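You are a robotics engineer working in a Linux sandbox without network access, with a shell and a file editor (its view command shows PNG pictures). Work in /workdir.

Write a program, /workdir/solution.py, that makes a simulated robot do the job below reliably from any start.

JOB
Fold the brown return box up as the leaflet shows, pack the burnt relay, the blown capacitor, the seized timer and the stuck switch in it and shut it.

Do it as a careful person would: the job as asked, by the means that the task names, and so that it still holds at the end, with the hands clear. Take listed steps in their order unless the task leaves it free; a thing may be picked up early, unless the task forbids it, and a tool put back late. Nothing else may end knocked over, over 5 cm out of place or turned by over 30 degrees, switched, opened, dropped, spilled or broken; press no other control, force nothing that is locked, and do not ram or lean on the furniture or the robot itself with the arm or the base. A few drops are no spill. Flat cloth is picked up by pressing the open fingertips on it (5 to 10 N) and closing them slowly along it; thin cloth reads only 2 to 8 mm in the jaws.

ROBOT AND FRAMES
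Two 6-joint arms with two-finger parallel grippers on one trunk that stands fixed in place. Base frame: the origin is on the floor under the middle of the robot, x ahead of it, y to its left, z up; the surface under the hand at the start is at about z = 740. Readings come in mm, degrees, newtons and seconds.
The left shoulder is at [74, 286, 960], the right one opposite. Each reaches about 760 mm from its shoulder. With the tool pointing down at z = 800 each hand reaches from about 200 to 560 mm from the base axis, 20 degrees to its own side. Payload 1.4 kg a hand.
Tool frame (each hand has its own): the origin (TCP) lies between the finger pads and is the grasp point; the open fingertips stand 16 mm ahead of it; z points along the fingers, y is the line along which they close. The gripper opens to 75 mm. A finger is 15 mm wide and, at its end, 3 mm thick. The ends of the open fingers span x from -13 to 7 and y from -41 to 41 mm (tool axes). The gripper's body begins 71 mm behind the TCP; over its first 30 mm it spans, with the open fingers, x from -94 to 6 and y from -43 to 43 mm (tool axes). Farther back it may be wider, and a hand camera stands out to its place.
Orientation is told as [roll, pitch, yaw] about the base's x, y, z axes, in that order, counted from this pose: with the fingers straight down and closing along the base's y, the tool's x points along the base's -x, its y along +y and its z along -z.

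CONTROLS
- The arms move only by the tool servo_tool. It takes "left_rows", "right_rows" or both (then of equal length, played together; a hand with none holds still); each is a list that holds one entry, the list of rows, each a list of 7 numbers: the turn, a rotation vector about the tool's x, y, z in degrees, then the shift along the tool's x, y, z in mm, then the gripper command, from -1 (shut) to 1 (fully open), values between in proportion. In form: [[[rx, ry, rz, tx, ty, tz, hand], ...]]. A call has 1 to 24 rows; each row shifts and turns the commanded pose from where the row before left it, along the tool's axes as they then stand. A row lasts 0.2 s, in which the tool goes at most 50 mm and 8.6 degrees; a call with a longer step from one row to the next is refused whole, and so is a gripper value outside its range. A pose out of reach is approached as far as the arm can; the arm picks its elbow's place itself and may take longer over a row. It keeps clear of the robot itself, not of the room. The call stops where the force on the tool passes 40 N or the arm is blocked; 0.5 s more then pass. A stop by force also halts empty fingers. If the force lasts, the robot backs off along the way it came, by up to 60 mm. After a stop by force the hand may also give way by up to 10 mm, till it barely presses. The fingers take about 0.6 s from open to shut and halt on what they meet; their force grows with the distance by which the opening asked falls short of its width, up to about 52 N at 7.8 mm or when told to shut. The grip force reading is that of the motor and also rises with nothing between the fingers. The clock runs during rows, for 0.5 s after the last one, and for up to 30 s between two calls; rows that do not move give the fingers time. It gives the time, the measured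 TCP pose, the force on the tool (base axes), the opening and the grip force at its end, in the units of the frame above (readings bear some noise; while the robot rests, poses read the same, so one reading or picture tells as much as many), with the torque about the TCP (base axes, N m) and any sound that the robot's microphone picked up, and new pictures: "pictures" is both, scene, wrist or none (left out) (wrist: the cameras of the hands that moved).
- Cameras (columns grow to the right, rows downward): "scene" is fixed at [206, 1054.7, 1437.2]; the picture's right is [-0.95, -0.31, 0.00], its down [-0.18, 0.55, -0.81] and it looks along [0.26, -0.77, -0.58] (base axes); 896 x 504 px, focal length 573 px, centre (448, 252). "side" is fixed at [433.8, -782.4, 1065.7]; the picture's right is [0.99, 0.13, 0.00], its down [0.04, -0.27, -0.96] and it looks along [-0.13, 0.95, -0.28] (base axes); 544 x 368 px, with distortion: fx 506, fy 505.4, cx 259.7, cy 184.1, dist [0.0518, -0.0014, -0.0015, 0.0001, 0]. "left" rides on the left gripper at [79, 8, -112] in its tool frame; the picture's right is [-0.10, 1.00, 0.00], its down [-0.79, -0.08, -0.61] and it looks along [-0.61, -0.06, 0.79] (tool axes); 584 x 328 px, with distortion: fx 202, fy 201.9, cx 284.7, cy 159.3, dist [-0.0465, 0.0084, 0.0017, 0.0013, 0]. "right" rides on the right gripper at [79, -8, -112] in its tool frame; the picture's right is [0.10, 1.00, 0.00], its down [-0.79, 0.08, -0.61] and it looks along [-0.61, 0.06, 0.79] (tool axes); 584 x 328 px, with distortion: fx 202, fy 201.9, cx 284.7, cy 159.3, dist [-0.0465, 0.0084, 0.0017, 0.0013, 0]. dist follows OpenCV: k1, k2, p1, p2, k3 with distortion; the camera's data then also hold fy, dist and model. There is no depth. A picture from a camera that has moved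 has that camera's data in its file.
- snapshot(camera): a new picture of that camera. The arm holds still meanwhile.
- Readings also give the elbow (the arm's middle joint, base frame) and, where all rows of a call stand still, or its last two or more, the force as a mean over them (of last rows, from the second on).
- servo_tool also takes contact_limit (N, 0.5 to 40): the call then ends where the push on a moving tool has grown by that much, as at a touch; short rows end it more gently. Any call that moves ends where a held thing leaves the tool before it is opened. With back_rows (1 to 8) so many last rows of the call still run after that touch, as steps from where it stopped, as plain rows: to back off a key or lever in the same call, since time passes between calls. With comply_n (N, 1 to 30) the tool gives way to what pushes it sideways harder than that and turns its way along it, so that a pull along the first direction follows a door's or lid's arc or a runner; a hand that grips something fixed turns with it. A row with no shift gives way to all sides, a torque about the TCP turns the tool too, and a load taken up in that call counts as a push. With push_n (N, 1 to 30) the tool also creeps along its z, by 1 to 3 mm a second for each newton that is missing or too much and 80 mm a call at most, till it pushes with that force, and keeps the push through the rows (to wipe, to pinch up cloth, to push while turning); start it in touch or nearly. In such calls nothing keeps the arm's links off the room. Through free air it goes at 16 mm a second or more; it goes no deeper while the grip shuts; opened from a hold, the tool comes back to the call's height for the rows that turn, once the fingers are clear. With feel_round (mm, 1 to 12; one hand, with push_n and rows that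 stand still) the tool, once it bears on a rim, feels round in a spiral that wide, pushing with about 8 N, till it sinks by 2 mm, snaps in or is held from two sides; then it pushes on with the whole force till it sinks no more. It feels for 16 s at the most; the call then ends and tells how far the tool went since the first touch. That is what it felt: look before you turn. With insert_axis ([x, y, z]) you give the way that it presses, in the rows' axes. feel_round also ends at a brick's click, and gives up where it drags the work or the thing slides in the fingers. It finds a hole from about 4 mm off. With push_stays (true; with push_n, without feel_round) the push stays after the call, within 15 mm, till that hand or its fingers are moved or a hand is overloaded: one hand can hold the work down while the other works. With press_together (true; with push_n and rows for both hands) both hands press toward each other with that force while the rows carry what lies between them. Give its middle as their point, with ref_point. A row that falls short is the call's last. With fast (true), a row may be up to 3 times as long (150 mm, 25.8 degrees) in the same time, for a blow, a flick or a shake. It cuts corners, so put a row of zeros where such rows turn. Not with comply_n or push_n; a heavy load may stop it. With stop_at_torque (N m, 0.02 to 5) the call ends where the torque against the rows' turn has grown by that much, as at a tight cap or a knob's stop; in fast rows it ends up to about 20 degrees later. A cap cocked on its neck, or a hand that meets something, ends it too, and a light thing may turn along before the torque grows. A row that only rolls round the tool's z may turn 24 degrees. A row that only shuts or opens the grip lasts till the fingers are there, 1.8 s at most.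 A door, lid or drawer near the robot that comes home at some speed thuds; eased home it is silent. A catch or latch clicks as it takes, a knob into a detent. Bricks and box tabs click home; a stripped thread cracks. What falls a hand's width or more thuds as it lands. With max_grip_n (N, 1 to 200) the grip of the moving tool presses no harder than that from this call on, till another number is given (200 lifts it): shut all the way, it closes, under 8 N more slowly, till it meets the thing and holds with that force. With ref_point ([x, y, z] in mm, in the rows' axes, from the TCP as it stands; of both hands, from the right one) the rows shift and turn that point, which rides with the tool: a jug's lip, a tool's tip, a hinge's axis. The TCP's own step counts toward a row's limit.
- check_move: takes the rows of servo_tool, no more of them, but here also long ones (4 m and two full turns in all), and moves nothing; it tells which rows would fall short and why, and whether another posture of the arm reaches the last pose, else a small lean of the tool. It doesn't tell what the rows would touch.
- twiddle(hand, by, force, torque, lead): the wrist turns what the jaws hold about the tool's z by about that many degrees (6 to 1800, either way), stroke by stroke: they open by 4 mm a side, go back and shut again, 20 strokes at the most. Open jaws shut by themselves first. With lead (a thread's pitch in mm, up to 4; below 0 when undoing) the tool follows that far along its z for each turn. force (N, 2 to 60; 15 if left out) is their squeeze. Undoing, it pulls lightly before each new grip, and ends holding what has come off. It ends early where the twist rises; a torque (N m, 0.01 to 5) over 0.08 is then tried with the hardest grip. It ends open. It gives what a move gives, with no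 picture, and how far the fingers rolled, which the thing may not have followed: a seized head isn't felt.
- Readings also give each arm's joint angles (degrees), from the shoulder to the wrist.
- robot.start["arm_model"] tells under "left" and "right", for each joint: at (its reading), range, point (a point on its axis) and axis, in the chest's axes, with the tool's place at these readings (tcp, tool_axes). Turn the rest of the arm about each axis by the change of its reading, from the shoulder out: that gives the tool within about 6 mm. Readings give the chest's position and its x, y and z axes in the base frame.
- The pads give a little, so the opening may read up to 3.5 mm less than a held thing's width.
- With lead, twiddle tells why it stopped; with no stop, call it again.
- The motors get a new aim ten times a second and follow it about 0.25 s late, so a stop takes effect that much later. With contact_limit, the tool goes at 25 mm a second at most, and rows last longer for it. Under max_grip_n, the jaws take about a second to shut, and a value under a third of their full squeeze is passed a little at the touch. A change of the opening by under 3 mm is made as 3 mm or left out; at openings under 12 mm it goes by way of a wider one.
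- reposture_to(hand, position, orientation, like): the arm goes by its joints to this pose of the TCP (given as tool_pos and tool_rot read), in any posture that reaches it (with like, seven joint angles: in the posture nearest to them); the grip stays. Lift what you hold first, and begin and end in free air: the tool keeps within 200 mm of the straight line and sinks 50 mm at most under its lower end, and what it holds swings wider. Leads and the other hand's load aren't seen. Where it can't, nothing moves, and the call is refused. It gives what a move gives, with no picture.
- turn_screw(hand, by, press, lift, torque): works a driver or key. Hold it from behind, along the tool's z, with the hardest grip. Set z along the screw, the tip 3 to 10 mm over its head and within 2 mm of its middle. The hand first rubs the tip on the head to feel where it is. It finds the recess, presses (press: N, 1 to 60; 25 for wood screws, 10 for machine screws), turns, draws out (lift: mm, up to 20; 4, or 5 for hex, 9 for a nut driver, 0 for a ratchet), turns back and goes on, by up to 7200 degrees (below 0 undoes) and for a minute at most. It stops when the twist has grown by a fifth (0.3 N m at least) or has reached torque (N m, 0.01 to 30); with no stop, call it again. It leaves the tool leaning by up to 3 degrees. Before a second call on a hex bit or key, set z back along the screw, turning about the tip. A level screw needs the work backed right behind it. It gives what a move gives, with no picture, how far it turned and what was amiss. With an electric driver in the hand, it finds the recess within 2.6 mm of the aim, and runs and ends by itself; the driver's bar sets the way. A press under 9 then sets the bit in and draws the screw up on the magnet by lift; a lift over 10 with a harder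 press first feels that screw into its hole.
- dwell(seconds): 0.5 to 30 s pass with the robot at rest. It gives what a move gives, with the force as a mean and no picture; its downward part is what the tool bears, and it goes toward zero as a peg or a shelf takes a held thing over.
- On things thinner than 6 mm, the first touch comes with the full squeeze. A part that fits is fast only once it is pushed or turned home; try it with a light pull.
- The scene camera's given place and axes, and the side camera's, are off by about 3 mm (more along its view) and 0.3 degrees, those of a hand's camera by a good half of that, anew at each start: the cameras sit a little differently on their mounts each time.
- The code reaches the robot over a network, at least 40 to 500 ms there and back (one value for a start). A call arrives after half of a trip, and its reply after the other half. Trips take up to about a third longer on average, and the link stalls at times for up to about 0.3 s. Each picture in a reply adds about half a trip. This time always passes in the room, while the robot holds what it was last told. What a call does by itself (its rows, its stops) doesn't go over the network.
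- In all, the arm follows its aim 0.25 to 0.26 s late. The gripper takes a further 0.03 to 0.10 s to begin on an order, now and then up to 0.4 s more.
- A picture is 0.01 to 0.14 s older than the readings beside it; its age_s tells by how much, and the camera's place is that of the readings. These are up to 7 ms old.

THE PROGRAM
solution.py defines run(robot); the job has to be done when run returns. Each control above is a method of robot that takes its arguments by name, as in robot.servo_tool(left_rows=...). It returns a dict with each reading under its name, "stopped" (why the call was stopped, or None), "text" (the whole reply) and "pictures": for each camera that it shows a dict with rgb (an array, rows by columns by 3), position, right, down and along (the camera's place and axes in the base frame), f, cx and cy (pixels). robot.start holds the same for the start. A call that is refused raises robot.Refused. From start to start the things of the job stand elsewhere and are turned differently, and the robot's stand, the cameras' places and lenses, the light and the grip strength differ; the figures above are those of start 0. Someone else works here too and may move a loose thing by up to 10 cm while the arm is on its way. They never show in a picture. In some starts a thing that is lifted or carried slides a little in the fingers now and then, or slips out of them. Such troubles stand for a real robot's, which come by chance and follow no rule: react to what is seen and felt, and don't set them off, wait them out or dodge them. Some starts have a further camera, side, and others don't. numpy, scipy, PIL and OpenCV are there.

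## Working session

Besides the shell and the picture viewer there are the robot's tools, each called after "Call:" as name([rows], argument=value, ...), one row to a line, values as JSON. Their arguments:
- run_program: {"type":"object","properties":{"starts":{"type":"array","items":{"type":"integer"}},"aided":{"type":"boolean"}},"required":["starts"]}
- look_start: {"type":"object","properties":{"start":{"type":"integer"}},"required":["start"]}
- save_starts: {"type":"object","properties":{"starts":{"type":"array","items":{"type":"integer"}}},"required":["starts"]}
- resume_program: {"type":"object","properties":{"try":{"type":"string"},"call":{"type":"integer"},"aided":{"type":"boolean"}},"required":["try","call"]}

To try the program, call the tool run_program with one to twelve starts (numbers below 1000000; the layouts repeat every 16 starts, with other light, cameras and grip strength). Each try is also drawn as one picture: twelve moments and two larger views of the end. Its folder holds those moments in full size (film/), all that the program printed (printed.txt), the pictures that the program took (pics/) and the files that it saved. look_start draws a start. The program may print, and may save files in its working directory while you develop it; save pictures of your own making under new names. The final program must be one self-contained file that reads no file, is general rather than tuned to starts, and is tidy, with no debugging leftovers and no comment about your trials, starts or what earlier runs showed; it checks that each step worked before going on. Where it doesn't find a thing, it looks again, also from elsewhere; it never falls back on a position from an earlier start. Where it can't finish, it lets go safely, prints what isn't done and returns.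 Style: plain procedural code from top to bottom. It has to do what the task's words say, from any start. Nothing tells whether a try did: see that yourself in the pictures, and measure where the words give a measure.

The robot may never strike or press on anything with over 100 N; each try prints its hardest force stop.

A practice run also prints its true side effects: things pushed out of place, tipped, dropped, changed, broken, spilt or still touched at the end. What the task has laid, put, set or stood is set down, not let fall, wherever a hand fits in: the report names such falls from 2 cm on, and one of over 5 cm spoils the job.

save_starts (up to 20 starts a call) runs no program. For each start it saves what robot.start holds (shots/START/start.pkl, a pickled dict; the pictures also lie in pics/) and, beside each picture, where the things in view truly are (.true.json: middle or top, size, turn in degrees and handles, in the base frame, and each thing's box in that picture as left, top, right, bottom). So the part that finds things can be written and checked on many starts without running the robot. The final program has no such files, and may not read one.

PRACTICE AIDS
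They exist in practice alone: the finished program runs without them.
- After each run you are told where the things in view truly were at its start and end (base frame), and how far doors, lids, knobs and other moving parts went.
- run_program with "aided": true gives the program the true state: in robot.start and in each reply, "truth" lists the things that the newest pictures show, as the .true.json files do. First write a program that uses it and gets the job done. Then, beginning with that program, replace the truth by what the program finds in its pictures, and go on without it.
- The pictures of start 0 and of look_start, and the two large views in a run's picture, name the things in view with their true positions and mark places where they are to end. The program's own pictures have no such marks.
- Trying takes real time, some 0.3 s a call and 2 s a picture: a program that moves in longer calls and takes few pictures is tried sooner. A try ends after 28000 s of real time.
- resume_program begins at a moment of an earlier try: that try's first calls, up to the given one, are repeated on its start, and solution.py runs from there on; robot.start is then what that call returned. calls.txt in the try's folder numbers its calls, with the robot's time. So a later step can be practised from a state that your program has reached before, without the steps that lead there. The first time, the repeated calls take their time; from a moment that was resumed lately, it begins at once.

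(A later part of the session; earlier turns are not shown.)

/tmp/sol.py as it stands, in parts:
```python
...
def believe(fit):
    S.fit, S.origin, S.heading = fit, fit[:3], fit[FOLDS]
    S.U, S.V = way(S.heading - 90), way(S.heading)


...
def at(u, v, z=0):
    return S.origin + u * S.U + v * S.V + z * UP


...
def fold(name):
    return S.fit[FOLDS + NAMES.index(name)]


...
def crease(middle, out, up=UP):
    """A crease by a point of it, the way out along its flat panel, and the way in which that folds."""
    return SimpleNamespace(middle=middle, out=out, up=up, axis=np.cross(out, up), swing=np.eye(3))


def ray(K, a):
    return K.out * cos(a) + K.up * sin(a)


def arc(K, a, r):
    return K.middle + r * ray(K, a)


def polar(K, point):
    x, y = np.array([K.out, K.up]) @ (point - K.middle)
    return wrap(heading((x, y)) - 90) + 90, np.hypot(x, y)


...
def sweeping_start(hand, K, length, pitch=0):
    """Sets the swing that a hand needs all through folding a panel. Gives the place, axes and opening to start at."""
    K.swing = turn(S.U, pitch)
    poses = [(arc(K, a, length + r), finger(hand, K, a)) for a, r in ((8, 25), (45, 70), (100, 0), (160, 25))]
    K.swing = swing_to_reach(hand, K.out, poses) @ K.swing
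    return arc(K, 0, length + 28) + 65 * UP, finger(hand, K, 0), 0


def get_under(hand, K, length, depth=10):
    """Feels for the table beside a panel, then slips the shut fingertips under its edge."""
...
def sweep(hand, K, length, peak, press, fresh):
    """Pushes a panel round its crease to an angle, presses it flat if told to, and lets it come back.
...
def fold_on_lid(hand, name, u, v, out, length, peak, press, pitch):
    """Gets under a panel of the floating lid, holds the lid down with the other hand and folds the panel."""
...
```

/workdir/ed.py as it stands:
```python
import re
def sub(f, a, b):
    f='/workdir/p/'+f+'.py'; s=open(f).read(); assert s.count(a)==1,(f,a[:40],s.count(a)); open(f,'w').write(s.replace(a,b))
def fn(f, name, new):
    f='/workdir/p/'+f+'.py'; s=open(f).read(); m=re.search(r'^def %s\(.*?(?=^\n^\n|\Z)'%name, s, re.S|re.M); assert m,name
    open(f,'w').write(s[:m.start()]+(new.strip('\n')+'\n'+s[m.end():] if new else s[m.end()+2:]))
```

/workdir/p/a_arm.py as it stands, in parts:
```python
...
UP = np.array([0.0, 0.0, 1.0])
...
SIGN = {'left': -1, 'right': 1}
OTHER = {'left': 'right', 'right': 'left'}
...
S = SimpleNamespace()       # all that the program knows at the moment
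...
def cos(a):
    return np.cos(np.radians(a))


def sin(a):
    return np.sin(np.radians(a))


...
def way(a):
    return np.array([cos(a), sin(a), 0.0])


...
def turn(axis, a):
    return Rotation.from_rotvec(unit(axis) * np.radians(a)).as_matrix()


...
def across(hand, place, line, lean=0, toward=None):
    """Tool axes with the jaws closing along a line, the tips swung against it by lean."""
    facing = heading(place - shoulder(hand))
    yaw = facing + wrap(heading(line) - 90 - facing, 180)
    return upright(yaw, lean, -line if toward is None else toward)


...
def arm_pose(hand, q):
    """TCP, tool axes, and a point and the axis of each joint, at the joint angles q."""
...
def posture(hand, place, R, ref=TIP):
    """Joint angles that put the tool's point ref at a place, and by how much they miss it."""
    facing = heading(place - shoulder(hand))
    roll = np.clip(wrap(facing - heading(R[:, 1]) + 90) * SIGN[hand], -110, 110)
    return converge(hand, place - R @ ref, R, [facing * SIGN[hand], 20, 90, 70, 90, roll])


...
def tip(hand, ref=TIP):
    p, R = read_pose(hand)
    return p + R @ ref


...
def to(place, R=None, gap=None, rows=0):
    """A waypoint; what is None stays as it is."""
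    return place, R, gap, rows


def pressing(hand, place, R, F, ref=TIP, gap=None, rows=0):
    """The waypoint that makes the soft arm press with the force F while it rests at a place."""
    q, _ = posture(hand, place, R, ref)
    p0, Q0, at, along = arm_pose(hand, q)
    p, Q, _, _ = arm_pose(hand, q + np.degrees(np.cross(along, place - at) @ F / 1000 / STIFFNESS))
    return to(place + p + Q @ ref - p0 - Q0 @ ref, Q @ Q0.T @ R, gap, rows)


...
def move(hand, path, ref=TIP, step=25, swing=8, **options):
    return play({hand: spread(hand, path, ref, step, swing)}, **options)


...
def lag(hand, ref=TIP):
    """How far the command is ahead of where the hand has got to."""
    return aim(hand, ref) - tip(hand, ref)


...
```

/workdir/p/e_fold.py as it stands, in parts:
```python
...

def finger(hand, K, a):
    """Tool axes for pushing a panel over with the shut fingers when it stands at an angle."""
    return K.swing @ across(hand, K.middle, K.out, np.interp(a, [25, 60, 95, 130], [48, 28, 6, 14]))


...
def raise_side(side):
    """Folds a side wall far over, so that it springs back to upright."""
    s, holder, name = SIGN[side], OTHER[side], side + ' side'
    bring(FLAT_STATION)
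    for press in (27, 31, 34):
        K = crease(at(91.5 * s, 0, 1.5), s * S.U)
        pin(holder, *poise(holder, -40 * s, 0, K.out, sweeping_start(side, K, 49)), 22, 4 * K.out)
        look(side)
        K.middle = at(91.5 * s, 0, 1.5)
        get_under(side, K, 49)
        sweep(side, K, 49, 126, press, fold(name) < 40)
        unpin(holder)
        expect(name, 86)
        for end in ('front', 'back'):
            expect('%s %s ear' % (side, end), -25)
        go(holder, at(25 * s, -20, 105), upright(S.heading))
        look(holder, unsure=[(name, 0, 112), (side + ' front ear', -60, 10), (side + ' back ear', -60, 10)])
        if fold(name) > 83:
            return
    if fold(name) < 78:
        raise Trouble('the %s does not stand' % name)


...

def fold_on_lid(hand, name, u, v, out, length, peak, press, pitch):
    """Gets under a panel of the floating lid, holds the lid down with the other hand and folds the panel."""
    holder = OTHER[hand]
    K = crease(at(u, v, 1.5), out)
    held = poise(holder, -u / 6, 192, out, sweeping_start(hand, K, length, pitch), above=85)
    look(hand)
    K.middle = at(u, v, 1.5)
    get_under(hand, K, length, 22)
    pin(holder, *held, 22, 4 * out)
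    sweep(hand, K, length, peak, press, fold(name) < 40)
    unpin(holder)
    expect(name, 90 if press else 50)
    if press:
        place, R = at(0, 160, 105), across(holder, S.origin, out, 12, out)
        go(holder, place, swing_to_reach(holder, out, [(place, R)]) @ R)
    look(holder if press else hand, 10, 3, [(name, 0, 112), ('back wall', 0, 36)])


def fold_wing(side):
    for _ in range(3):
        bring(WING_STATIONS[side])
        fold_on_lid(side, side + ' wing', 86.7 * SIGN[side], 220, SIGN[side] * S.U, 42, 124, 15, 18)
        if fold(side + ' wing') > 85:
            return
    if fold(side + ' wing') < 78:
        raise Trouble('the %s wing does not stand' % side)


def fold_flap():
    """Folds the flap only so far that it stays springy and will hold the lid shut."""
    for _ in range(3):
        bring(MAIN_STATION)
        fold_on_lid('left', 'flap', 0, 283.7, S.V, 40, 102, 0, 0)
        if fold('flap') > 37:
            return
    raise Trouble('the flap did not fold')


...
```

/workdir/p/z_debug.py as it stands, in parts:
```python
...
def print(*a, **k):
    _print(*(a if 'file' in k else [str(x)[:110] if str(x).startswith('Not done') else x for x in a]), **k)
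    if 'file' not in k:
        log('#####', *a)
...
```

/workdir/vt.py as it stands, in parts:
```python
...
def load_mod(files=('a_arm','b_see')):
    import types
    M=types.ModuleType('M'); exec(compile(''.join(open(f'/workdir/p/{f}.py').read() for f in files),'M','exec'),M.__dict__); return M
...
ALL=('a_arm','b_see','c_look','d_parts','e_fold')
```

```bash
cd /workdir && cat > sim2d.py <<'E'
"""planar model of a panel, a wedge finger and the soft arm; runs the real sweep()"""
from vt import *
import math, sys
M=load_mod(ALL); S=M.S; Rot=M.Rotation
class World:
    def __init__(s,hand,K,L,Mo,mu,bias,a0,soft,verbose):
        s.h,s.L,s.Mo,s.mu,s.soft,s.v=hand,L,Mo,mu,soft,verbose
        s.o=K.middle+bias*K.out; s.o[2]=741.5; s.B=np.array([K.out,M.UP]); s.ax=np.cross(K.out,M.UP)
        s.a=s.rest=math.radians(a0); s.peak=a0/0.575+10.5 if a0 else 0; s.d=np.zeros(3); s.t=0; s.lift=0; s.maxin=0; s.calls=0; s.last=None
    def rows(s,p0,R0,p1,R1,n=260):
        q,_=M.posture(s.h,p1+R1@M.TIP,R1); _,_,at,al=M.arm_pose(s.h,q)
        J=np.vstack([s.B@np.cross(al,p1+R1@M.TIP-at).T,al@s.ax]); C=(J/M.STIFFNESS/1000*s.soft)@J.T
        def pl(p,R): z=s.B@R[:,2]; return np.r_[s.B@(p+R@M.TIP-s.o),math.atan2(-z[1],-z[0])]
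        A,Bq=pl(p0,R0),pl(p1,R1); C=C.tolist(); d=s.d.tolist(); A=A.tolist(); Bq=Bq.tolist()
        for i in range(n):
            k=min(1,(i+1)/n*1.3); x,z,th=[A[j]+(Bq[j]-A[j])*k+d[j] for j in range(3)]; z-=4
            if s.lift>0 and s.pinning: s.lift=max(0,s.lift-0.05)
            z-=s.lift; fx=fz=m=Ma=0; f=th+0.25; ux,uz=math.cos(f),math.sin(f); nx,nz=-uz,ux
            ca,sa=math.cos(s.a),math.sin(s.a); ex,ez=s.L*ca,s.L*sa; con=None
            t=(ex-x)*ux+(ez-z)*uz; pen=2.5+1.5-((ex-x)*nx+(ez-z)*nz)
            r=x*ca+z*sa; pen2=4+(-x*sa+z*ca)
            if t>0 and 0<pen<9 and f>=s.a: con=(pen,nx,nz,ex,ez,t,ux,uz,1)
            elif r<s.L and 0<pen2<9: con=(pen2,-sa,ca,x,z,r,ca,sa,2)
            elif t<=0 and r>=s.L and math.hypot(ex-x,ez-z)<4:
                h=math.hypot(ex-x,ez-z); con=(4-h,(ex-x)/h,(ez-z)/h,ex,ez,0,0,0,3)
            if con:
                pen,cx,cz,px,pz,t,tx,tz,kind=con; N=4*pen
                if s.last!=kind: s.t=t
                T=max(-s.mu*N,min(s.mu*N,3*(t-s.t))); s.t=t-T/3
                if kind==1: T=-T
                wx,wz=N*cx+T*tx,N*cz+T*tz; Ma=px*wz-pz*wx; fx,fz=-wx,-wz; m=(px-x)*fz-(pz-z)*fx; s.maxin=max(s.maxin,-wx)
            s.last=con and con[-1]
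            if z+s.lift<1: fz+=3*(1-z-s.lift)
            deg=math.degrees(s.a); s.peak=max(s.peak,deg); s.rest=max(0,0.575*(s.peak-10.5))
            top=s.Mo*(0.85+0.3*s.peak/150)*min(1,max(s.peak,1)/10.5); Mr=top*(deg-s.rest)/max(s.peak-s.rest,1)
            s.a=min(3.02,s.a+(Ma-Mr)*4e-5)
            for j in range(3):
                e=C[j][0]*fx+C[j][1]*fz+C[j][2]*m-d[j]; d[j]+=0.016*e
        s.d=np.array(d)
    def pose(s):
        p,R=S.command[s.h]; tipp=p+R@M.TIP+s.d[:2]@s.B-4*M.UP; R=M.turn(s.ax,math.degrees(s.d[2])+1e-9)@R
        return tipp-R@M.TIP,R
def play(plans,**o):
    for h,poses in plans.items():
        for p,R,g in poses: W.rows(*S.command[h],p,R); S.command[h]=(p,R)
        W.rows(p,R,p,R,400); W.calls+=1
        if W.v: print('   tip',W.B@(M.tip(h)-W.o),'lag',W.B@M.lag(h),'wing %.0f'%math.degrees(W.a),'contact',W.last,'t %.0f'%W.t)
    return True
M.play=play; M.read_pose=lambda h:W.pose() if h==W.h else (np.zeros(3),np.eye(3))
CASES={'LW':('left',(328,-73,15),86.7,220,42,124,15,18),'RW':('right',(314,-32,-2),86.7,220,42,124,15,18),
       'LS':('left',(400,-10,0),91.5,0,49,126,27,0),'RS':('right',(400,-10,0),91.5,0,49,126,27,0),'FL':('left',(390,-170,88),0,283.7,40,102,0,0)}
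def trial(case,Mo=200,mu=0.55,bias=0,soft=1,again=0,verbose=False):
    global W
    h,pose,u,v,L,peak,press,pitch=CASES[case]; S.margin=10; S.board=np.array([[475,285,740.]]); S.gap={h:0}
    M.believe(np.r_[pose[0],pose[1],740,0,0,0,pose[2],np.zeros(14)]); s=M.SIGN[h]
    K=M.crease(M.at(u*s,v,1.5),S.V if case=='FL' else s*S.U); p,R,_=M.sweeping_start(h,K,L,pitch); S.command={h:(p-R@M.TIP,R)}
    side=case[1]=='S'; W=World(h,K,L,Mo,mu,bias,again or 16*side,soft,verbose); W.lift=0 if side else 34; W.pinning=False
    M.get_under(h,K,L,*([] if side else [DEPTH])); W.pinning=True; M.move(h,[M.to(None,rows=3)]); n=W.calls
    M.sweep(h,K,L,peak,press,not again)
    return 0.575*(W.peak-10.5),W.calls-n,W.maxin
DEPTH=22
def table(cases=CASES,agains=(0,)):
    for c in cases:
      for again in agains:
        out=[]
        for Mo,mu,soft in ((150,0.55,1),(200,0.55,1),(250,0.55,1),(200,0.35,1),(200,0.9,1),(200,0.55,1.2),(200,0.55,0.8)):
            out.append(' '.join('%3.0f'%trial(c,Mo,mu,b,soft,again)[0] for b in (-7,-3,2,7)))
        print(c,again,' | '.join(out),'calls %d in %.0f N'%trial(c,again=again)[1:],flush=True)
if __name__=='__main__':
    print(trial('LW',verbose=True)); print(trial('RW',verbose=True)); table()
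E
time python3 sim2d.py
```

```text
   tip [61.6 -0.3] lag [ 10.2 -14.9] wing 0 contact None t 0
   tip [21.   0.3] lag [-6.   2.4] wing 1 contact 1 t 40
   tip [19.  -0.6] lag [-4.   3.3] wing 36 contact 1 t 30
   tip [26.2  7.4] lag [-15.5  30.8] wing 34 contact 1 t 19
   tip [17.1 17.8] lag [-24.5  40.1] wing 56 contact 1 t 19
   tip [ 5.8 25.5] lag [-51.4  46. ] wing 82 contact 2 t 26
   tip [-86.4  78.4] lag [-0.  4.] wing 65 contact None t 0
   tip [ 35.  100.7] lag [0. 4.] wing 64 contact None t 0
(64.35438327126873, 5, 9.86956701244001)
   tip [62.5 -0.3] lag [  6.5 -14. ] wing 0 contact None t 0
   tip [22.6  0.6] lag [-7.6  2.1] wing 1 contact 1 t 39
   tip [21.4 -0.5] lag [-6.4  3.2] wing 35 contact 1 t 28
   tip [28.1  8. ] lag [-13.2  26.2] wing 33 contact 1 t 17
   tip [21.5 16.7] lag [-19.9  27.1] wing 51 contact 1 t 17
   tip [ 9.2 23.9] lag [-27.3  25.2] wing 76 contact 1 t 17
   tip [ 1.9 26.6] lag [-44.3  19.1] wing 91 contact 2 t 27
   tip [-6.8 25.7] lag [-53.3  19. ] wing 109 contact 2 t 26
   tip [-25.7  24. ] lag [-43.1   8.8] wing 141 contact 2 t 34
   tip [-39.6   4.5] lag [  8.4 -45.7] wing 173 contact 2 t 39
   tip [ 35.  100.7] lag [-0.  4.] wing 93 contact None t 28
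(93.45662112446745, 8, 9.687362291764865)
LW 0  75  74  71  65 |  69  68  64  69 |  93  64  93  62 |  68  67  62  63 |  93  70  69  68 |  65  64  66  67 |  74  73  73  65 calls 5 in 10 N
RW 0  50  93  92  68 |  49  93  70  67 |  49  50  80  70 |  49  93  72  64 |  49  93  93  79 |  49  50  90  70 |  50  93  80  72 calls 8 in 10 N
LS 0  93  93  86  74 |  50  93  89  80 |  50  50  86  81 |  50  84  78  70 |  50  93  93  89 |  50  93  86  73 |  93  93  86  73 calls 9 in 36 N
RS 0  93  93  86  84 |  50  93  87  81 |  50  51  90  79 |  50  89  83  81 |  50  93  93  93 |  50  93  90  80 |  93  93  86  82 calls 9 in 36 N
FL 0  50  51  58  62 |  50  51  60  61 |  50  50  57  75 |  50  50  65  70 |  48  50  59  66 |  45  50  57  63 |  50  49  55  74 calls 11 in 12 N
real	0m12.865s
user	0m13.012s
sys	0m0.032s
```

```bash
cd /workdir && cat > t26.py <<'E'
import sim2d, sys
from sim2d import *
P=dict(push0=4.5,lead=18,lead2=26,dir0=140,gain=0.12,d0=15,d1=12,hold=85,leanA=(45,70,100,130),leanB=(48,32,8,14),end=122,over=12,px=12,dirmax=200,down=2,
       stages=((135,0.3),(152,0.6),(165,1)),rin=4,rout=6)
def finger(hand,K,a):
    return K.swing @ M.across(hand,K.middle,K.out,np.interp(a,P['leanA'],P['leanB']))
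def sweep(hand,K,length,peak,press,fresh):
    from types import SimpleNamespace as N
    p=N(**P); cos,sin,UP,tip,to,ray,arc,polar,move,pressing=M.cos,M.sin,M.UP,M.tip,M.to,M.ray,M.arc,M.polar,M.move,M.pressing
    if press: peak=p.end
    push=p.push0 if fresh else 1.5
    a,r=polar(K,tip(hand))
    for _ in range(16):
        b=min(a+(p.lead if fresh else p.lead2),peak+p.over)
        lever=length-np.interp(b,[50,90],[p.d0,p.d1])
        radius=r+np.clip(lever-r,-p.rin,p.rout) if b<90 else lever
        place=K.middle+radius*(cos(b)*K.out+sin(min(b,p.hold))*UP)
        onward=ray(K,np.clip(b+90,p.dir0,p.dirmax))
        move(hand,[pressing(hand,place,finger(hand,K,b),push*onward)],step=20)
        push=np.clip(push+p.gain*(place-tip(hand))@onward,1,12)
        a,r=polar(K,tip(hand))
        if a>peak-8 or r>length+8: break
    R=finger(hand,K,a)
    if a>60 and r>length+1: path=[to(tip(hand)+45*UP,R)]
    else:
        if press and a>95:
            a,R=165,finger(hand,K,165)
            move(hand,[pressing(hand,K.middle-(length-p.px)*K.out*min(1,-cos(b)/0.85)+(length-p.px)*sin(b)*UP,R,(push+share*(press-push))*ray(K,b+85-p.down)) for b,share in p.stages],step=14)
        path=[to(arc(K,b,length-10),R) for b in np.linspace(a,0.42*a,5)]+[to(arc(K,0.42*a,length+25))]
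    move(hand,path+[to(K.middle+35*K.out+105*UP)],step=20)
M.finger,M.sweep=finger,sweep
if __name__=='__main__':
    for a in sys.argv[1:]:
        k,v=a.split('='); P[k]=eval(v)
    print(trial('LW',verbose=True)); table()
E
time python3 t26.py
```

```text
   tip [61.6 -0.3] lag [ 10.2 -14.9] wing 0 contact None t 0
   tip [21.   0.3] lag [-6.   2.4] wing 1 contact 1 t 40
   tip [19.  -0.6] lag [-4.   3.3] wing 36 contact 1 t 30
   tip [19.4  1.7] lag [-16.6  32.8] wing 37 contact 1 t 28
   tip [19.4  3.4] lag [-17.1  34.2] wing 38 contact 1 t 27
   tip [18.2  5.5] lag [-17.4  35.1] wing 41 contact 1 t 26
   tip [16.2  7.7] lag [-18.1  36.1] wing 45 contact 1 t 26
   tip [13.3 10.1] lag [-19.1  36.8] wing 50 contact 1 t 26
   tip [11.8 14.5] lag [-26.6  35.8] wing 59 contact 1 t 23
   tip [ 9.2 15.9] lag [-32.8  36.4] wing 68 contact 2 t 18
   tip [ 6.4 15.3] lag [-38.7  35.9] wing 76 contact 2 t 16
   tip [ 4.2 13. ] lag [-43.7  34.5] wing 82 contact 1 t 29
   tip [ 3.3 19.1] lag [-47.8  33.4] wing 87 contact 1 t 23
   tip [ 0.8 18.4] lag [-52.5  28.9] wing 94 contact 1 t 24
   tip [ 0.8 14. ] lag [-55.4  29.4] wing 95 contact 2 t 14
   tip [ 0.7 13.5] lag [-58.7  31.5] wing 95 contact 2 t 13
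   tip [ 0.7 12.5] lag [-61.7  33.4] wing 94 contact 2 t 12
   tip [ 0.6 11.9] lag [-64.6  35.3] wing 94 contact 2 t 12
   tip [ 0.6 11. ] lag [-67.2  37.1] wing 95 contact 2 t 11
   tip [ 35.  100.7] lag [-0.  4.] wing 49 contact None t 19
(48.658724975212934, 17, 10.809380402010827)
LW 0  48  49  37  77 |  48  49  36  28 |  48  49  36  27 |  48  49  38  28 |  48  49  34  28 |  48  49  34  27 |  48  49  40  29 calls 17 in 11 N
RW 0  48  49  89  78 |  48  49  49  87 |  48  49  42  32 |  48  49  49  70 |  48  49  42  35 |  48  48  43  31 |  48  49  49  78 calls 17 in 11 N
LS 0  85  82  81  78 |  86  84  80  75 |  50  50  84  75 |  82  73  73  72 |  93  90  89  85 |  50  50  75  76 |  84  83  81  75 calls 13 in 36 N
RS 0  85  84  81  78 |  86  85  75  75 |  50  50  84  76 |  83  73  77  73 |  93  90  88  79 |  50  84  83  75 |  85  83  81  79 calls 13 in 36 N
FL 0  44  49  60  66 |  48  49  50  57 |  47  49  50  34 |  48  49  50  72 |  42  49  41  33 |  48  49  50  33 |  48  49  56  65 calls 17 in 11 N
real	0m15.509s
user	0m15.643s
sys	0m0.036s
```

```bash
cd /workdir && which gcc cc g++ clang tcc; python3 -c "import numba" 2>&1; cat > t27.py <<'E'
import sys, time, pickle, os
os.environ['OMP_NUM_THREADS']='1'; os.environ['OPENBLAS_NUM_THREADS']='1'
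import t26, sim2d
from sim2d import *
P=t26.P
rng=np.random.default_rng(int(sys.argv[1]))
names=['push0','lead','dir0','gain','d0','d1','hold','rin','rout','end','over','px','dirmax','l1','l2','l3','l4']
mean=np.array([4.5,24,128,0.11,13,12,85,5,12,126,12,12,195,38,26,8,14.])
sd=np.array([0.7,4,10,0.04,2,2,8,2,3,6,5,2,12,8,6,6,8.])
conds=[(c,Mo,mu,b,soft) for c in ('LW','RW','LS') for Mo,mu,b,soft in ((140,0.55,-6,1),(170,0.55,6,1.1),(200,0.4,3,0.9),(210,0.8,-3,1),(170,0.8,7,0.9),(180,0.4,-6,1.15),(160,0.55,0,1),(220,0.55,2,1.1))]
def setp(x):
    P.update(dict(zip(names,x))); P['leanA']=(P['l1'],65,100,130); P['leanB']=(48,P['l2'],P['l3'],P['l4'])
def score(x):
    setp(x); R=np.array([trial(c,Mo,mu,b,soft) for c,Mo,mu,b,soft in conds])
    return np.mean(np.interp(R[:,0],[0,42,80,88],[0,0.5,0.75,1]))-0.008*R[:,1].mean()
t0=time.time()
while time.time()-t0<470:
    X=mean+sd*rng.standard_normal((24,len(mean))); f=np.array([score(x) for x in X]); o=np.argsort(-f)[:7]
    mean=X[o].mean(0); sd=0.75*sd+0.25*X[o].std(0)*1.1
    print('%.0f best %.3f mean %.3f'%(time.time()-t0,f.max(),f.mean()),' '.join('%s=%.3g'%z for z in zip(names,mean)),flush=True)
E
(timeout 570 python3 t27.py 1 > /tmp/o1.txt &  timeout 570 python3 t27.py 2 > /tmp/o2.txt; wait); cat /tmp/o1.txt /tmp/o2.txt
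```

```text
Traceback (most recent call last):
  File "<string>", line 1, in <module>
    import numba
ModuleNotFoundError: No module named 'numba'
57 best 0.796 mean 0.605 push0=4.16 lead=26 dir0=127 gain=0.105 d0=12.5 d1=12.1 hold=83.5 rin=4.88 rout=12.5 end=127 over=9.53 px=12.2 dirmax=188 l1=47.1 l2=25.6 l3=1.24 l4=14.2
111 best 0.839 mean 0.665 push0=3.81 lead=25.8 dir0=130 gain=0.0913 d0=12 d1=12.4 hold=84.7 rin=5.22 rout=10.5 end=122 over=8.66 px=12.8 dirmax=181 l1=44.3 l2=22.5 l3=-5.75 l4=13.5which: no gcc in (/usr/local/sbin:/usr/local/bin:/usr/sbin:/usr/bin:/sbin:/bin)
which: no cc in (/usr/local/sbin:/usr/local/bin:/usr/sbin:/usr/bin:/sbin:/bin)
which: no g++ in (/usr/local/sbin:/usr/local/bin:/usr/sbin:/usr/bin:/sbin:/bin)
which: no clang in (/usr/local/sbin:/usr/local/bin:/usr/sbin:/usr/bin:/sbin:/bin)
which: no tcc in (/usr/local/sbin:/usr/local/bin:/usr/sbin:/usr/bin:/sbin:/bin)
Traceback (most recent call last):
  File "/workdir/t27.py", line 18, in <module>
    X=mean+sd*rng.standard_normal((24,len(mean))); f=np.array([score(x) for x in X]); o=np.argsort(-f)[:7]
                                                               ~~~~~^^^
  File "/workdir/t27.py", line 14, in score
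    setp(x); R=np.array([trial(c,Mo,mu,b,soft) for c,Mo,mu,b,soft in conds])
                         ~~~~~^^^^^^^^^^^^^^^^
  File "/workdir/sim2d.py", line 56, in trial
    K=M.crease(M.at(u*s,v,1.5),S.V if case=='FL' else s*S.U); p,R,_=M.sweeping_start(h,K,L,pitch); S.command={h:(p-R@M.TIP,R)}
                                                                    ~~~~~~~~~~~~~~~~^^^^^^^^^^^^^
  File "M", line 1335, in sweeping_start
  File "M", line 148, in swing_to_reach
M.Trouble: the left hand cannot reach its work
Traceback (most recent call last):
  File "/workdir/t27.py", line 18, in <module>
    X=mean+sd*rng.standard_normal((24,len(mean))); f=np.array([score(x) for x in X]); o=np.argsort(-f)[:7]
                                                               ~~~~~^^^
  File "/workdir/t27.py", line 14, in score
    setp(x); R=np.array([trial(c,Mo,mu,b,soft) for c,Mo,mu,b,soft in conds])
                         ~~~~~^^^^^^^^^^^^^^^^
  File "/workdir/sim2d.py", line 56, in trial
    K=M.crease(M.at(u*s,v,1.5),S.V if case=='FL' else s*S.U); p,R,_=M.sweeping_start(h,K,L,pitch); S.command={h:(p-R@M.TIP,R)}
                                                                    ~~~~~~~~~~~~~~~~^^^^^^^^^^^^^
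  File "M", line 1335, in sweeping_start
  File "M", line 148, in swing_to_reach
M.Trouble: the left hand cannot reach its work
```

```bash
cd /workdir && python3 - <<'E'
s=open('t27.py').read()
s=s.replace("    setp(x); R=np.array([trial(c,Mo,mu,b,soft) for c,Mo,mu,b,soft in conds])","    setp(x)\n    try: R=np.array([trial(c,Mo,mu,b,soft) for c,Mo,mu,b,soft in conds])\n    except M.Trouble: return 0")
s=s.replace("[4.5,24,128,0.11,13,12,85,5,12,126,12,12,195,38,26,8,14.]","[3.9,26,129,0.09,12,12,85,5,11,123,9,12.5,183,42,22,2,13.]").replace("<470","<330")
open('t27.py','w').write(s)
E
(timeout 570 python3 t27.py 1 > /tmp/o1.txt &  timeout 570 python3 t27.py 2 > /tmp/o2.txt; wait); cat /tmp/o1.txt /tmp/o2.txt
```

```text
56 best 0.805 mean 0.688 push0=3.54 lead=27.3 dir0=129 gain=0.0947 d0=11.6 d1=10.9 hold=86.6 rin=4.81 rout=10.3 end=122 over=5.81 px=12.9 dirmax=179 l1=47.7 l2=22 l3=-1.68 l4=9.39
116 best 0.857 mean 0.736 push0=3.05 lead=25.8 dir0=131 gain=0.103 d0=12.1 d1=11.4 hold=86.2 rin=4.8 rout=9.66 end=118 over=4.7 px=13.6 dirmax=174 l1=44.4 l2=21.7 l3=-8.64 l4=5.85
166 best 0.865 mean 0.615 push0=2.9 lead=26.7 dir0=131 gain=0.113 d0=11.1 d1=12.7 hold=78.3 rin=4.75 rout=9.98 end=117 over=5.45 px=14.5 dirmax=176 l1=41.3 l2=21 l3=-11.1 l4=8.46
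203 best 0.870 mean 0.446 push0=3.17 lead=27.8 dir0=131 gain=0.128 d0=11 d1=11.4 hold=84.4 rin=4.93 rout=10.5 end=117 over=2.23 px=14.6 dirmax=172 l1=38.1 l2=20 l3=-9.34 l4=12
267 best 0.884 mean 0.796 push0=3.58 lead=31 dir0=130 gain=0.141 d0=10.7 d1=11.9 hold=85.4 rin=4.87 rout=10.7 end=116 over=3.16 px=14.7 dirmax=176 l1=38.7 l2=17.4 l3=-10.1 l4=13.9
322 best 0.878 mean 0.708 push0=3.4 lead=28.3 dir0=130 gain=0.151 d0=10.8 d1=10.7 hold=87.6 rin=5.01 rout=9.92 end=113 over=2.06 px=14.3 dirmax=170 l1=39.1 l2=15 l3=-10.2 l4=11
370 best 0.892 mean 0.718 push0=3.48 lead=28.8 dir0=128 gain=0.14 d0=11.4 d1=9.85 hold=84.5 rin=5.42 rout=10.1 end=111 over=2.23 px=14 dirmax=169 l1=35.3 l2=16.7 l3=-11.8 l4=14
51 best 0.823 mean 0.653 push0=4 lead=26.7 dir0=125 gain=0.0884 d0=11.2 d1=12.1 hold=79.1 rin=5.79 rout=9.49 end=119 over=11.4 px=13.1 dirmax=175 l1=41.2 l2=18.8 l3=-2.2 l4=6.49
99 best 0.856 mean 0.633 push0=3.93 lead=25.2 dir0=120 gain=0.0846 d0=11.3 d1=11.5 hold=77.9 rin=6.87 rout=10 end=118 over=9.57 px=14.4 dirmax=173 l1=46.5 l2=17.1 l3=-6.01 l4=5.97
150 best 0.865 mean 0.663 push0=3.34 lead=25.9 dir0=124 gain=0.0865 d0=10.6 d1=11.5 hold=75.2 rin=7.38 rout=9.15 end=115 over=7.34 px=15.1 dirmax=169 l1=45.2 l2=20.1 l3=-5.94 l4=8.59
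202 best 0.870 mean 0.669 push0=3.6 lead=25.8 dir0=120 gain=0.0954 d0=9.15 d1=11.8 hold=75.7 rin=6.35 rout=10.3 end=114 over=7.61 px=14.8 dirmax=171 l1=41.9 l2=18.1 l3=-8.36 l4=9.25
263 best 0.900 mean 0.785 push0=4.06 lead=28.6 dir0=122 gain=0.0909 d0=9.2 d1=10.6 hold=71.7 rin=6.48 rout=9.7 end=112 over=6.05 px=15.4 dirmax=172 l1=40.3 l2=18.6 l3=-9.68 l4=8.79
307 best 0.896 mean 0.587 push0=4.05 lead=32.2 dir0=118 gain=0.0945 d0=8.59 d1=10.6 hold=73.3 rin=7.16 rout=9.12 end=113 over=4.65 px=15.7 dirmax=175 l1=35.2 l2=20.4 l3=-10.6 l4=9.69
358 best 0.902 mean 0.770 push0=4.26 lead=33.9 dir0=119 gain=0.101 d0=8.66 d1=9.86 hold=76.3 rin=6.01 rout=9.91 end=112 over=5.96 px=16 dirmax=177 l1=36.5 l2=23 l3=-10.5 l4=11
```

```bash
cd /workdir && cat > t28.py <<'E'
import t26,sys
from sim2d import *
P=t26.P
P.update(push0=3.8,lead=30,lead2=30,dir0=126,gain=0.11,d0=10.5,d1=10.5,hold=80,rin=5.5,rout=10,end=113,over=4,px=14.5,dirmax=173,leanA=(36,65,100,130))
def tab(cases,again=0):
    for c in cases:
        out=[]
        for Mo,mu,soft in ((130,0.55,1),(170,0.55,1),(220,0.55,1),(170,0.35,1),(170,0.9,1),(170,0.55,1.2),(170,0.55,0.8)):
            out.append(' '.join('%2.0f'%trial(c,Mo,mu,b,soft,again)[0] for b in (-7,-3,2,7)))
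        print(c,again,' | '.join(out),'calls %d in %.0f N'%trial(c,170,again=again)[1:],flush=True)
if __name__=='__main__':
  for l3 in (-8,0,6):
    P['leanB']=(48,20,l3,12); print(l3); tab(CASES)
  P['leanB']=(48,20,-3,12); tab(('LW','RW','LS'),50); tab(('LW','RW','LS'),72); tab(('LW','RW','FL'),25)
  for l3 in (-8,-4,0,6):
    P['leanB']=(48,20,l3,12); out=[]
    for h,st,u,v,L,pitch in (('left',(318,-66,18),86.7,220,42,18),('right',(310,-30,0),86.7,220,42,18),('left',(400,-10,0),91.5,0,49,0),('right',(400,-10,0),91.5,0,49,0),('left',(388,-170,90),0,283.7,40,0)):
        o=[]
        for d in ((0,0,0),(28,0,0),(-28,0,0),(0,35,0),(0,-35,0),(0,0,11),(0,0,-11)):
            p=np.add(st,d); M.believe(np.r_[p[0],p[1],740,0,0,0,p[2],np.zeros(14)]); s=M.SIGN[h]; K=M.crease(M.at(u*s,v,1.5),S.V if u==0 else s*S.U)
            try: M.sweeping_start(h,K,L,pitch); o.append('%2.0f'%np.degrees(Rot.from_matrix(K.swing).magnitude()))
            except M.Trouble: o.append('--')
        out.append(' '.join(o))
    print(l3,' | '.join(out))
E
python3 t28.py
```

```text
-8
LW 0 93 93 86 83 | 93 93 93 85 | 52 93 93 86 | 52 89 81 68 | 55 93 93 93 | 93 93 90 69 | 93 93 87 84 calls 7 in 6 N
RW 0 93 93 89 86 | 93 93 93 87 | 52 93 93 88 | 52 92 84 68 | 55 93 93 93 | 93 93 90 84 | 93 93 89 86 calls 7 in 6 N
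LS 0 88 86 82 80 | 88 86 81 82 | 90 86 83 81 | 84 82 75 76 | 93 93 88 87 | 90 85 82 80 | 88 86 82 80 calls 7 in 36 N
RS 0 90 87 83 81 | 90 86 82 82 | 90 86 84 82 | 85 83 75 76 | 93 93 89 87 | 90 86 83 81 | 90 87 83 81 calls 7 in 35 N
FL 0 51 52 57 61 | 53 55 57 62 | 52 54 57 60 | 53 55 57 62 | 53 54 57 60 | 48 55 57 62 | 49 51 57 60 calls 5 in 5 N
0
LW 0 52 93 87 70 | 50 93 91 80 | 50 93 93 82 | 50 87 67 68 | 52 93 93 93 | 51 93 90 69 | 93 93 88 70 calls 7 in 7 N
RW 0 93 93 91 70 | 50 93 93 84 | 50 93 92 86 | 50 92 81 68 | 52 93 93 93 | 51 93 92 69 | 93 93 91 70 calls 7 in 6 N
LS 0 87 85 82 77 | 88 86 83 70 | 90 86 82 80 | 84 82 80 76 | 93 93 89 85 | 90 85 82 76 | 87 85 82 77 calls 7 in 36 N
RS 0 90 85 83 77 | 90 86 84 70 | 90 86 83 81 | 85 83 81 76 | 93 93 89 85 | 90 86 83 77 | 90 86 83 77 calls 7 in 36 N
FL 0 49 51 54 65 | 52 53 54 61 | 51 53 53 60 | 52 53 54 61 | 52 53 57 63 | 47 53 57 61 | 48 49 57 63 calls 5 in 6 N
6
LW 0 93 93 87 70 | 93 93 89 70 | 49 93 89 69 | 93 69 73 67 | 93 93 93 93 | 93 93 90 70 | 93 93 85 70 calls 7 in 8 N
RW 0 93 93 89 70 | 93 93 91 70 | 93 93 90 69 | 93 87 74 67 | 93 93 93 93 | 93 93 91 69 | 93 93 89 70 calls 7 in 36 N
LS 0 86 84 82 73 | 86 86 83 70 | 87 86 82 76 | 83 82 79 75 | 93 93 89 84 | 87 85 82 70 | 86 84 82 76 calls 6 in 35 N
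RS 0 87 85 83 77 | 86 86 83 70 | 88 86 83 77 | 84 83 80 75 | 93 93 89 85 | 88 86 82 75 | 87 85 82 77 calls 6 in 36 N
FL 0 48 49 58 68 | 50 50 57 63 | 49 50 54 61 | 50 50 57 70 | 50 50 57 62 | 46 50 57 63 | 46 48 57 63 calls 7 in 8 N
LW 50 51 93 88 70 | 51 93 91 86 | 51 93 93 86 | 51 85 83 68 | 51 93 93 93 | 51 93 93 83 | 51 93 88 70 calls 8 in 6 N
RW 50 51 93 89 81 | 51 93 93 88 | 51 93 93 87 | 51 88 85 68 | 51 93 93 93 | 51 93 92 69 | 51 93 89 83 calls 8 in 6 N
LS 50 88 85 82 77 | 93 85 82 70 | 52 85 83 81 | 88 81 78 78 | 93 93 89 85 | 93 86 83 77 | 88 85 82 78 calls 8 in 36 N
LW 72 93 93 91 86 | 93 93 91 72 | 93 93 93 88 | 93 93 86 72 | 93 93 93 93 | 93 93 93 72 | 93 93 92 87 calls 8 in 8 N
RW 72 93 93 93 88 | 93 93 93 72 | 93 93 93 87 | 93 93 89 82 | 93 93 93 93 | 93 93 93 72 | 93 93 93 85 calls 8 in 7 N
LS 72 92 86 85 82 | 93 88 85 82 | 93 90 86 80 | 86 84 81 78 | 93 93 90 86 | 93 89 86 80 | 91 86 84 82 calls 7 in 36 N
LW 25 93 93 88 70 | 53 93 93 70 | 51 93 93 85 | 53 87 84 68 | 93 93 93 93 | 51 93 93 84 | 51 93 88 70 calls 9 in 36 N
RW 25 93 93 89 70 | 93 93 89 70 | 51 93 93 88 | 53 93 86 68 | 93 93 93 93 | 51 93 92 88 | 93 93 89 70 calls 9 in 6 N
FL 25 52 54 55 63 | 51 52 54 62 | 52 54 55 61 | 52 53 55 62 | 49 50 55 62 | 52 54 55 62 | 52 54 55 62 calls 7 in 6 N
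-8 18 28 18 18 23 18 -- | 18 18 18 18 18 18 18 |  5 15  0  5  0  0 30 |  0  0  0  0  0  0  0 |  5 15  0  5  0  0 --
-4 18 28 18 18 18 18 -- | 18 18 18 18 18 18 18 |  5 15  0  5  0  0 30 |  0  0  0  0  0  0  0 |  5 15  0  5  0  0 --
0 18 28 18 18 18 18 -- | 18 18 18 18 18 18 18 |  5 15  0  5  0  0 30 |  0  0  0  0  0  0  0 |  5 15  0  5  0  0 --
6 18 28 18 18 18 18 -- | 18 18 18 18 18 18 18 |  5 15  0  5  0  0 30 |  0  0  0  0  0  0  0 |  5 15  0  5  0  0 --
```

```bash
cd /workdir && cat > t29.py <<'E'
import os; os.environ['OMP_NUM_THREADS']='1'; os.environ['OPENBLAS_NUM_THREADS']='1'
from t28 import *
P['leanB']=(48,20,-8,12)
V=[dict(end=118),dict(end=118,stages=((135,0.1),(152,0.3),(165,1))),dict(end=118,stages=((135,0.1),(152,0.3),(165,1)),down=-8),
   dict(end=118,stages=((138,0.15),(155,0.4),(168,1)),down=-8,px=12),dict(end=115,stages=((135,0.1),(152,0.3),(165,1)),down=-8,px=11),dict(end=118,stages=((135,0.2),(152,0.5),(165,1)),down=-15,px=12),
   dict(end=118,stages=((135,0.1),(152,0.3),(165,1)),down=-8,px=14,leanB=(48,20,-8,0)),dict(end=122,stages=((138,0.1),(152,0.3),(165,1)),down=-8,px=14,d1=9)]
P0=dict(P)
for v in V[int(sys.argv[1])::2]:
    P.update(P0); P.update(v); print(v); tab(('LW','RW','LS'))
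E
(python3 t29.py 0 > /tmp/o1.txt & python3 t29.py 1 > /tmp/o2.txt; wait); cat /tmp/o1.txt /tmp/o2.txt
```

```text
{'end': 118}
LW 0 93 93 70 83 | 93 93 93 70 | 93 93 93 69 | 93 88 67 68 | 93 93 93 93 | 93 93 89 70 | 93 93 70 71 calls 7 in 6 N
RW 0 93 93 70 71 | 93 93 93 86 | 93 93 91 84 | 93 92 67 68 | 93 93 93 93 | 93 93 69 69 | 93 93 70 71 calls 7 in 6 N
LS 0 88 85 82 77 | 87 85 70 71 | 88 86 82 79 | 84 82 69 75 | 93 93 88 84 | 90 85 82 70 | 86 85 83 78 calls 7 in 35 N
{'end': 118, 'stages': ((135, 0.1), (152, 0.3), (165, 1)), 'down': -8}
LW 0 93 93 70 93 | 93 93 93 70 | 93 93 93 69 | 93 93 67 68 | 93 93 93 93 | 93 93 93 70 | 93 93 70 71 calls 7 in 6 N
RW 0 93 93 70 71 | 93 93 93 93 | 93 93 93 93 | 93 93 67 68 | 93 93 93 93 | 93 93 69 69 | 93 93 70 71 calls 7 in 6 N
LS 0 93 93 93 93 | 93 93 70 71 | 93 93 93 93 | 93 93 69 93 | 93 93 93 93 | 93 93 93 70 | 93 93 93 93 calls 7 in 6 N
{'end': 115, 'stages': ((135, 0.1), (152, 0.3), (165, 1)), 'down': -8, 'px': 11}
LW 0 93 93 93 93 | 53 93 93 93 | 51 93 93 93 | 51 93 67 68 | 55 93 93 93 | 53 93 93 69 | 93 93 93 70 calls 7 in 6 N
RW 0 93 93 93 93 | 53 93 93 93 | 52 93 93 93 | 52 93 93 68 | 93 93 93 93 | 93 93 93 69 | 93 93 93 71 calls 7 in 5 N
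LS 0 93 93 93 93 | 93 93 93 71 | 93 93 93 93 | 93 93 69 91 | 93 93 93 93 | 93 93 93 93 | 93 93 93 93 calls 7 in 6 N
{'end': 118, 'stages': ((135, 0.1), (152, 0.3), (165, 1)), 'down': -8, 'px': 14, 'leanB': (48, 20, -8, 0)}
LW 0 93 93 70 71 | 57 93 93 93 | 57 93 93 93 | 57 93 93 68 | 93 93 93 93 | 57 93 93 70 | 93 93 93 71 calls 8 in 7 N
RW 0 93 93 93 71 | 56 93 93 93 | 56 93 93 93 | 56 93 93 68 | 93 93 93 93 | 56 93 93 93 | 56 93 93 71 calls 8 in 7 N
LS 0 93 93 93 93 | 93 93 93 71 | 58 93 93 93 | 93 93 69 90 | 93 93 93 93 | 58 93 93 93 | 93 93 93 93 calls 7 in 6 N
{'end': 118, 'stages': ((135, 0.1), (152, 0.3), (165, 1))}
LW 0 93 93 70 93 | 93 93 93 70 | 93 93 93 69 | 93 93 67 68 | 93 93 93 93 | 93 93 93 70 | 93 93 70 71 calls 7 in 6 N
RW 0 93 93 70 71 | 93 93 93 93 | 93 93 93 93 | 93 93 67 68 | 93 93 93 93 | 93 93 69 69 | 93 93 70 71 calls 7 in 6 N
LS 0 93 93 93 90 | 93 93 70 71 | 93 93 93 90 | 93 93 69 84 | 93 93 93 93 | 93 93 93 70 | 93 93 93 90 calls 7 in 8 N
{'end': 118, 'stages': ((138, 0.15), (155, 0.4), (168, 1)), 'down': -8, 'px': 12}
LW 0 93 93 70 93 | 93 93 93 70 | 93 93 93 69 | 93 93 67 68 | 93 93 93 93 | 93 93 93 70 | 93 93 70 71 calls 7 in 6 N
RW 0 93 93 70 71 | 93 93 93 93 | 93 93 93 93 | 93 93 67 68 | 93 93 93 93 | 93 93 69 69 | 93 93 70 71 calls 7 in 6 N
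LS 0 93 93 93 93 | 93 93 70 71 | 93 93 93 93 | 93 93 69 87 | 93 93 93 93 | 93 93 93 70 | 93 93 93 93 calls 7 in 6 N
{'end': 118, 'stages': ((135, 0.2), (152, 0.5), (165, 1)), 'down': -15, 'px': 12}
LW 0 93 93 70 93 | 93 93 93 70 | 93 93 93 69 | 93 93 67 68 | 93 93 93 93 | 93 93 93 70 | 93 93 70 71 calls 7 in 6 N
RW 0 93 93 70 71 | 93 93 93 93 | 93 93 93 93 | 93 93 67 68 | 93 93 93 93 | 93 93 69 69 | 93 93 70 71 calls 7 in 6 N
LS 0 93 93 93 93 | 93 93 70 71 | 93 93 93 93 | 93 93 69 93 | 93 93 93 93 | 93 93 93 70 | 93 93 93 93 calls 7 in 6 N
{'end': 122, 'stages': ((138, 0.1), (152, 0.3), (165, 1)), 'down': -8, 'px': 14, 'd1': 9}
LW 0 93 93 69 70 | 93 93 69 70 | 93 93 93 69 | 93 93 67 68 | 93 93 93 93 | 93 93 69 70 | 93 93 69 70 calls 7 in 8 N
RW 0 93 93 69 93 | 93 93 93 70 | 93 93 93 69 | 93 93 67 68 | 93 93 93 93 | 93 93 93 69 | 93 93 69 70 calls 7 in 6 N
LS 0 93 93 93 71 | 93 93 70 71 | 93 93 93 70 | 93 93 93 69 | 93 93 93 72 | 93 93 93 70 | 93 93 93 71 calls 6 in 6 N
```

```bash
cd /workdir && python3 - <<'E'
from ed import *
fn('e_fold','finger','''def finger(hand, K, a):
    """Tool axes for pushing a panel over with the shut fingers. They turn with it, so as to bear on its edge."""
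    return K.swing @ across(hand, K.middle, K.out, np.interp(a, [36, 65, 100, 130], [48, 20, -6, 12]))
''')
fn('e_fold','sweep','''def sweep(hand, K, length, stands, press):
    """Pushes a panel that stands at an angle on round its crease, presses it flat if told to, and lets it come back.

    The arm is soft, so it is led ahead of the panel; the holding hand tells how far the card gives way."""
    push, lever = 3.8 if stands < 40 else 1.5, length - 10.5
    peak = np.interp(stands, [40, 58, 70], [116, 122, 108]) if press else 100
    middle, held = K.middle, tip(OTHER[hand])
    a, r = polar(K, tip(hand))
    for _ in range(14):
        b = min(a + 30, peak + 4)
        radius = lever if b > 90 else r + np.clip(lever - r, -5.5, 10)
        place, onward = K.middle + radius * (cos(b) * K.out + sin(min(b, 80)) * UP), ray(K, np.clip(b + 90, 126, 173))
        move(hand, [pressing(hand, place, finger(hand, K, b), push * onward)], step=20)
        push = np.clip(push + 0.11 * (place - tip(hand)) @ onward, 1, 12)
        K.middle = middle + K.out * (K.out @ (tip(OTHER[hand]) - held))
        a, r = polar(K, tip(hand))
        if a > peak - 8 or r > length + 8:
            break
    R = finger(hand, K, a)
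    if a > 60 and r > length + 1:
        path = [to(tip(hand) + 45 * UP, R)]
    else:
        if press and a > 90:
            a, R = 165, finger(hand, K, 165)
            move(hand, [pressing(hand, arc(K, b, lever), R, (push + share * (press - push)) * ray(K, b + 92))
                        for b, share in ((135, 0.1), (152, 0.3), (a, 1))], step=14)
        path = [to(arc(K, b, lever), R) for b in np.linspace(a, 0.42 * a, 5)] + [to(arc(K, 0.42 * a, length + 25))]
    move(hand, path + [to(K.middle + 35 * K.out + 105 * UP)], step=20)
''')
sub('e_fold',"sweep(side, K, 49, 126, press, fold(name) < 40)","sweep(side, K, 49, fold(name), press)")
sub('e_fold',"def fold_on_lid(hand, name, u, v, out, length, peak, press, pitch):","def fold_on_lid(hand, name, u, v, out, length, press, pitch):")
sub('e_fold',"sweep(hand, K, length, peak, press, fold(name) < 40)","sweep(hand, K, length, fold(name), press)")
sub('e_fold',"42, 124, 15, 18)","42, 15, 18)")
sub('e_fold',"40, 102, 0, 0)","40, 0, 0)")
s=open('sim2d.py').read().replace("M.sweep(h,K,L,peak,press,not again)","M.sweep(h,K,L,again,press)")
open('sim2d.py','w').write(s)
E
cat > t30.py <<'E'
from sim2d import *
def tab(cases,again=0):
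    for c in cases:
        out=[]
        for Mo,mu,soft in ((130,0.55,1),(170,0.55,1),(220,0.55,1),(170,0.35,1),(170,0.9,1),(170,0.55,1.2),(170,0.55,0.8)):
            out.append(' '.join('%2.0f'%trial(c,Mo,mu,b,soft,again)[0] for b in (-7,-3,2,7)))
        print(c,again,' | '.join(out),'calls %d in %.0f N'%trial(c,170,again=again)[1:],flush=True)
tab(CASES); tab(('LW','RS'),52); tab(('LW','RS'),70)
E
python3 t30.py; python3 build.py 055:13 last=14 tries=1
```

```text
LW 0 93 93 93 93 | 52 93 93 70 | 93 93 93 69 | 93 93 67 68 | 93 93 93 93 | 93 93 93 70 | 93 93 93 71 calls 7 in 6 N
RW 0 93 93 93 71 | 93 93 93 93 | 93 93 93 93 | 93 93 93 68 | 93 93 93 93 | 93 93 69 69 | 93 93 93 71 calls 7 in 6 N
LS 0 93 93 93 93 | 93 93 93 71 | 93 93 93 93 | 93 93 69 93 | 93 93 93 93 | 93 93 93 70 | 93 93 93 93 calls 7 in 6 N
RS 0 93 93 93 93 | 93 93 93 71 | 93 93 93 93 | 93 93 69 93 | 93 93 93 93 | 93 93 93 93 | 93 93 93 93 calls 7 in 6 N
FL 0 50 52 53 61 | 52 55 57 61 | 51 54 56 59 | 53 55 56 61 | 52 54 56 60 | 48 50 56 61 | 49 50 56 60 calls 5 in 5 N
LW 52 93 93 70 71 | 93 93 93 93 | 93 93 93 70 | 93 93 67 68 | 93 93 93 93 | 93 93 93 69 | 93 93 70 71 calls 8 in 6 N
RS 52 93 93 93 93 | 93 93 93 71 | 93 93 93 93 | 93 93 69 93 | 93 93 93 93 | 93 93 93 70 | 93 93 93 93 calls 8 in 6 N
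LW 70 93 93 93 70 | 70 93 93 93 | 70 93 93 70 | 70 70 93 93 | 70 93 93 93 | 70 93 93 70 | 70 93 93 93 calls 7 in 5 N
RS 70 93 93 93 93 | 93 93 93 93 | 93 93 93 93 | 93 93 93 93 | 93 93 93 93 | 93 93 93 93 | 93 93 93 93 calls 7 in 5 N
resume 055_start104 call 374 t 666.4
1991 lines
```

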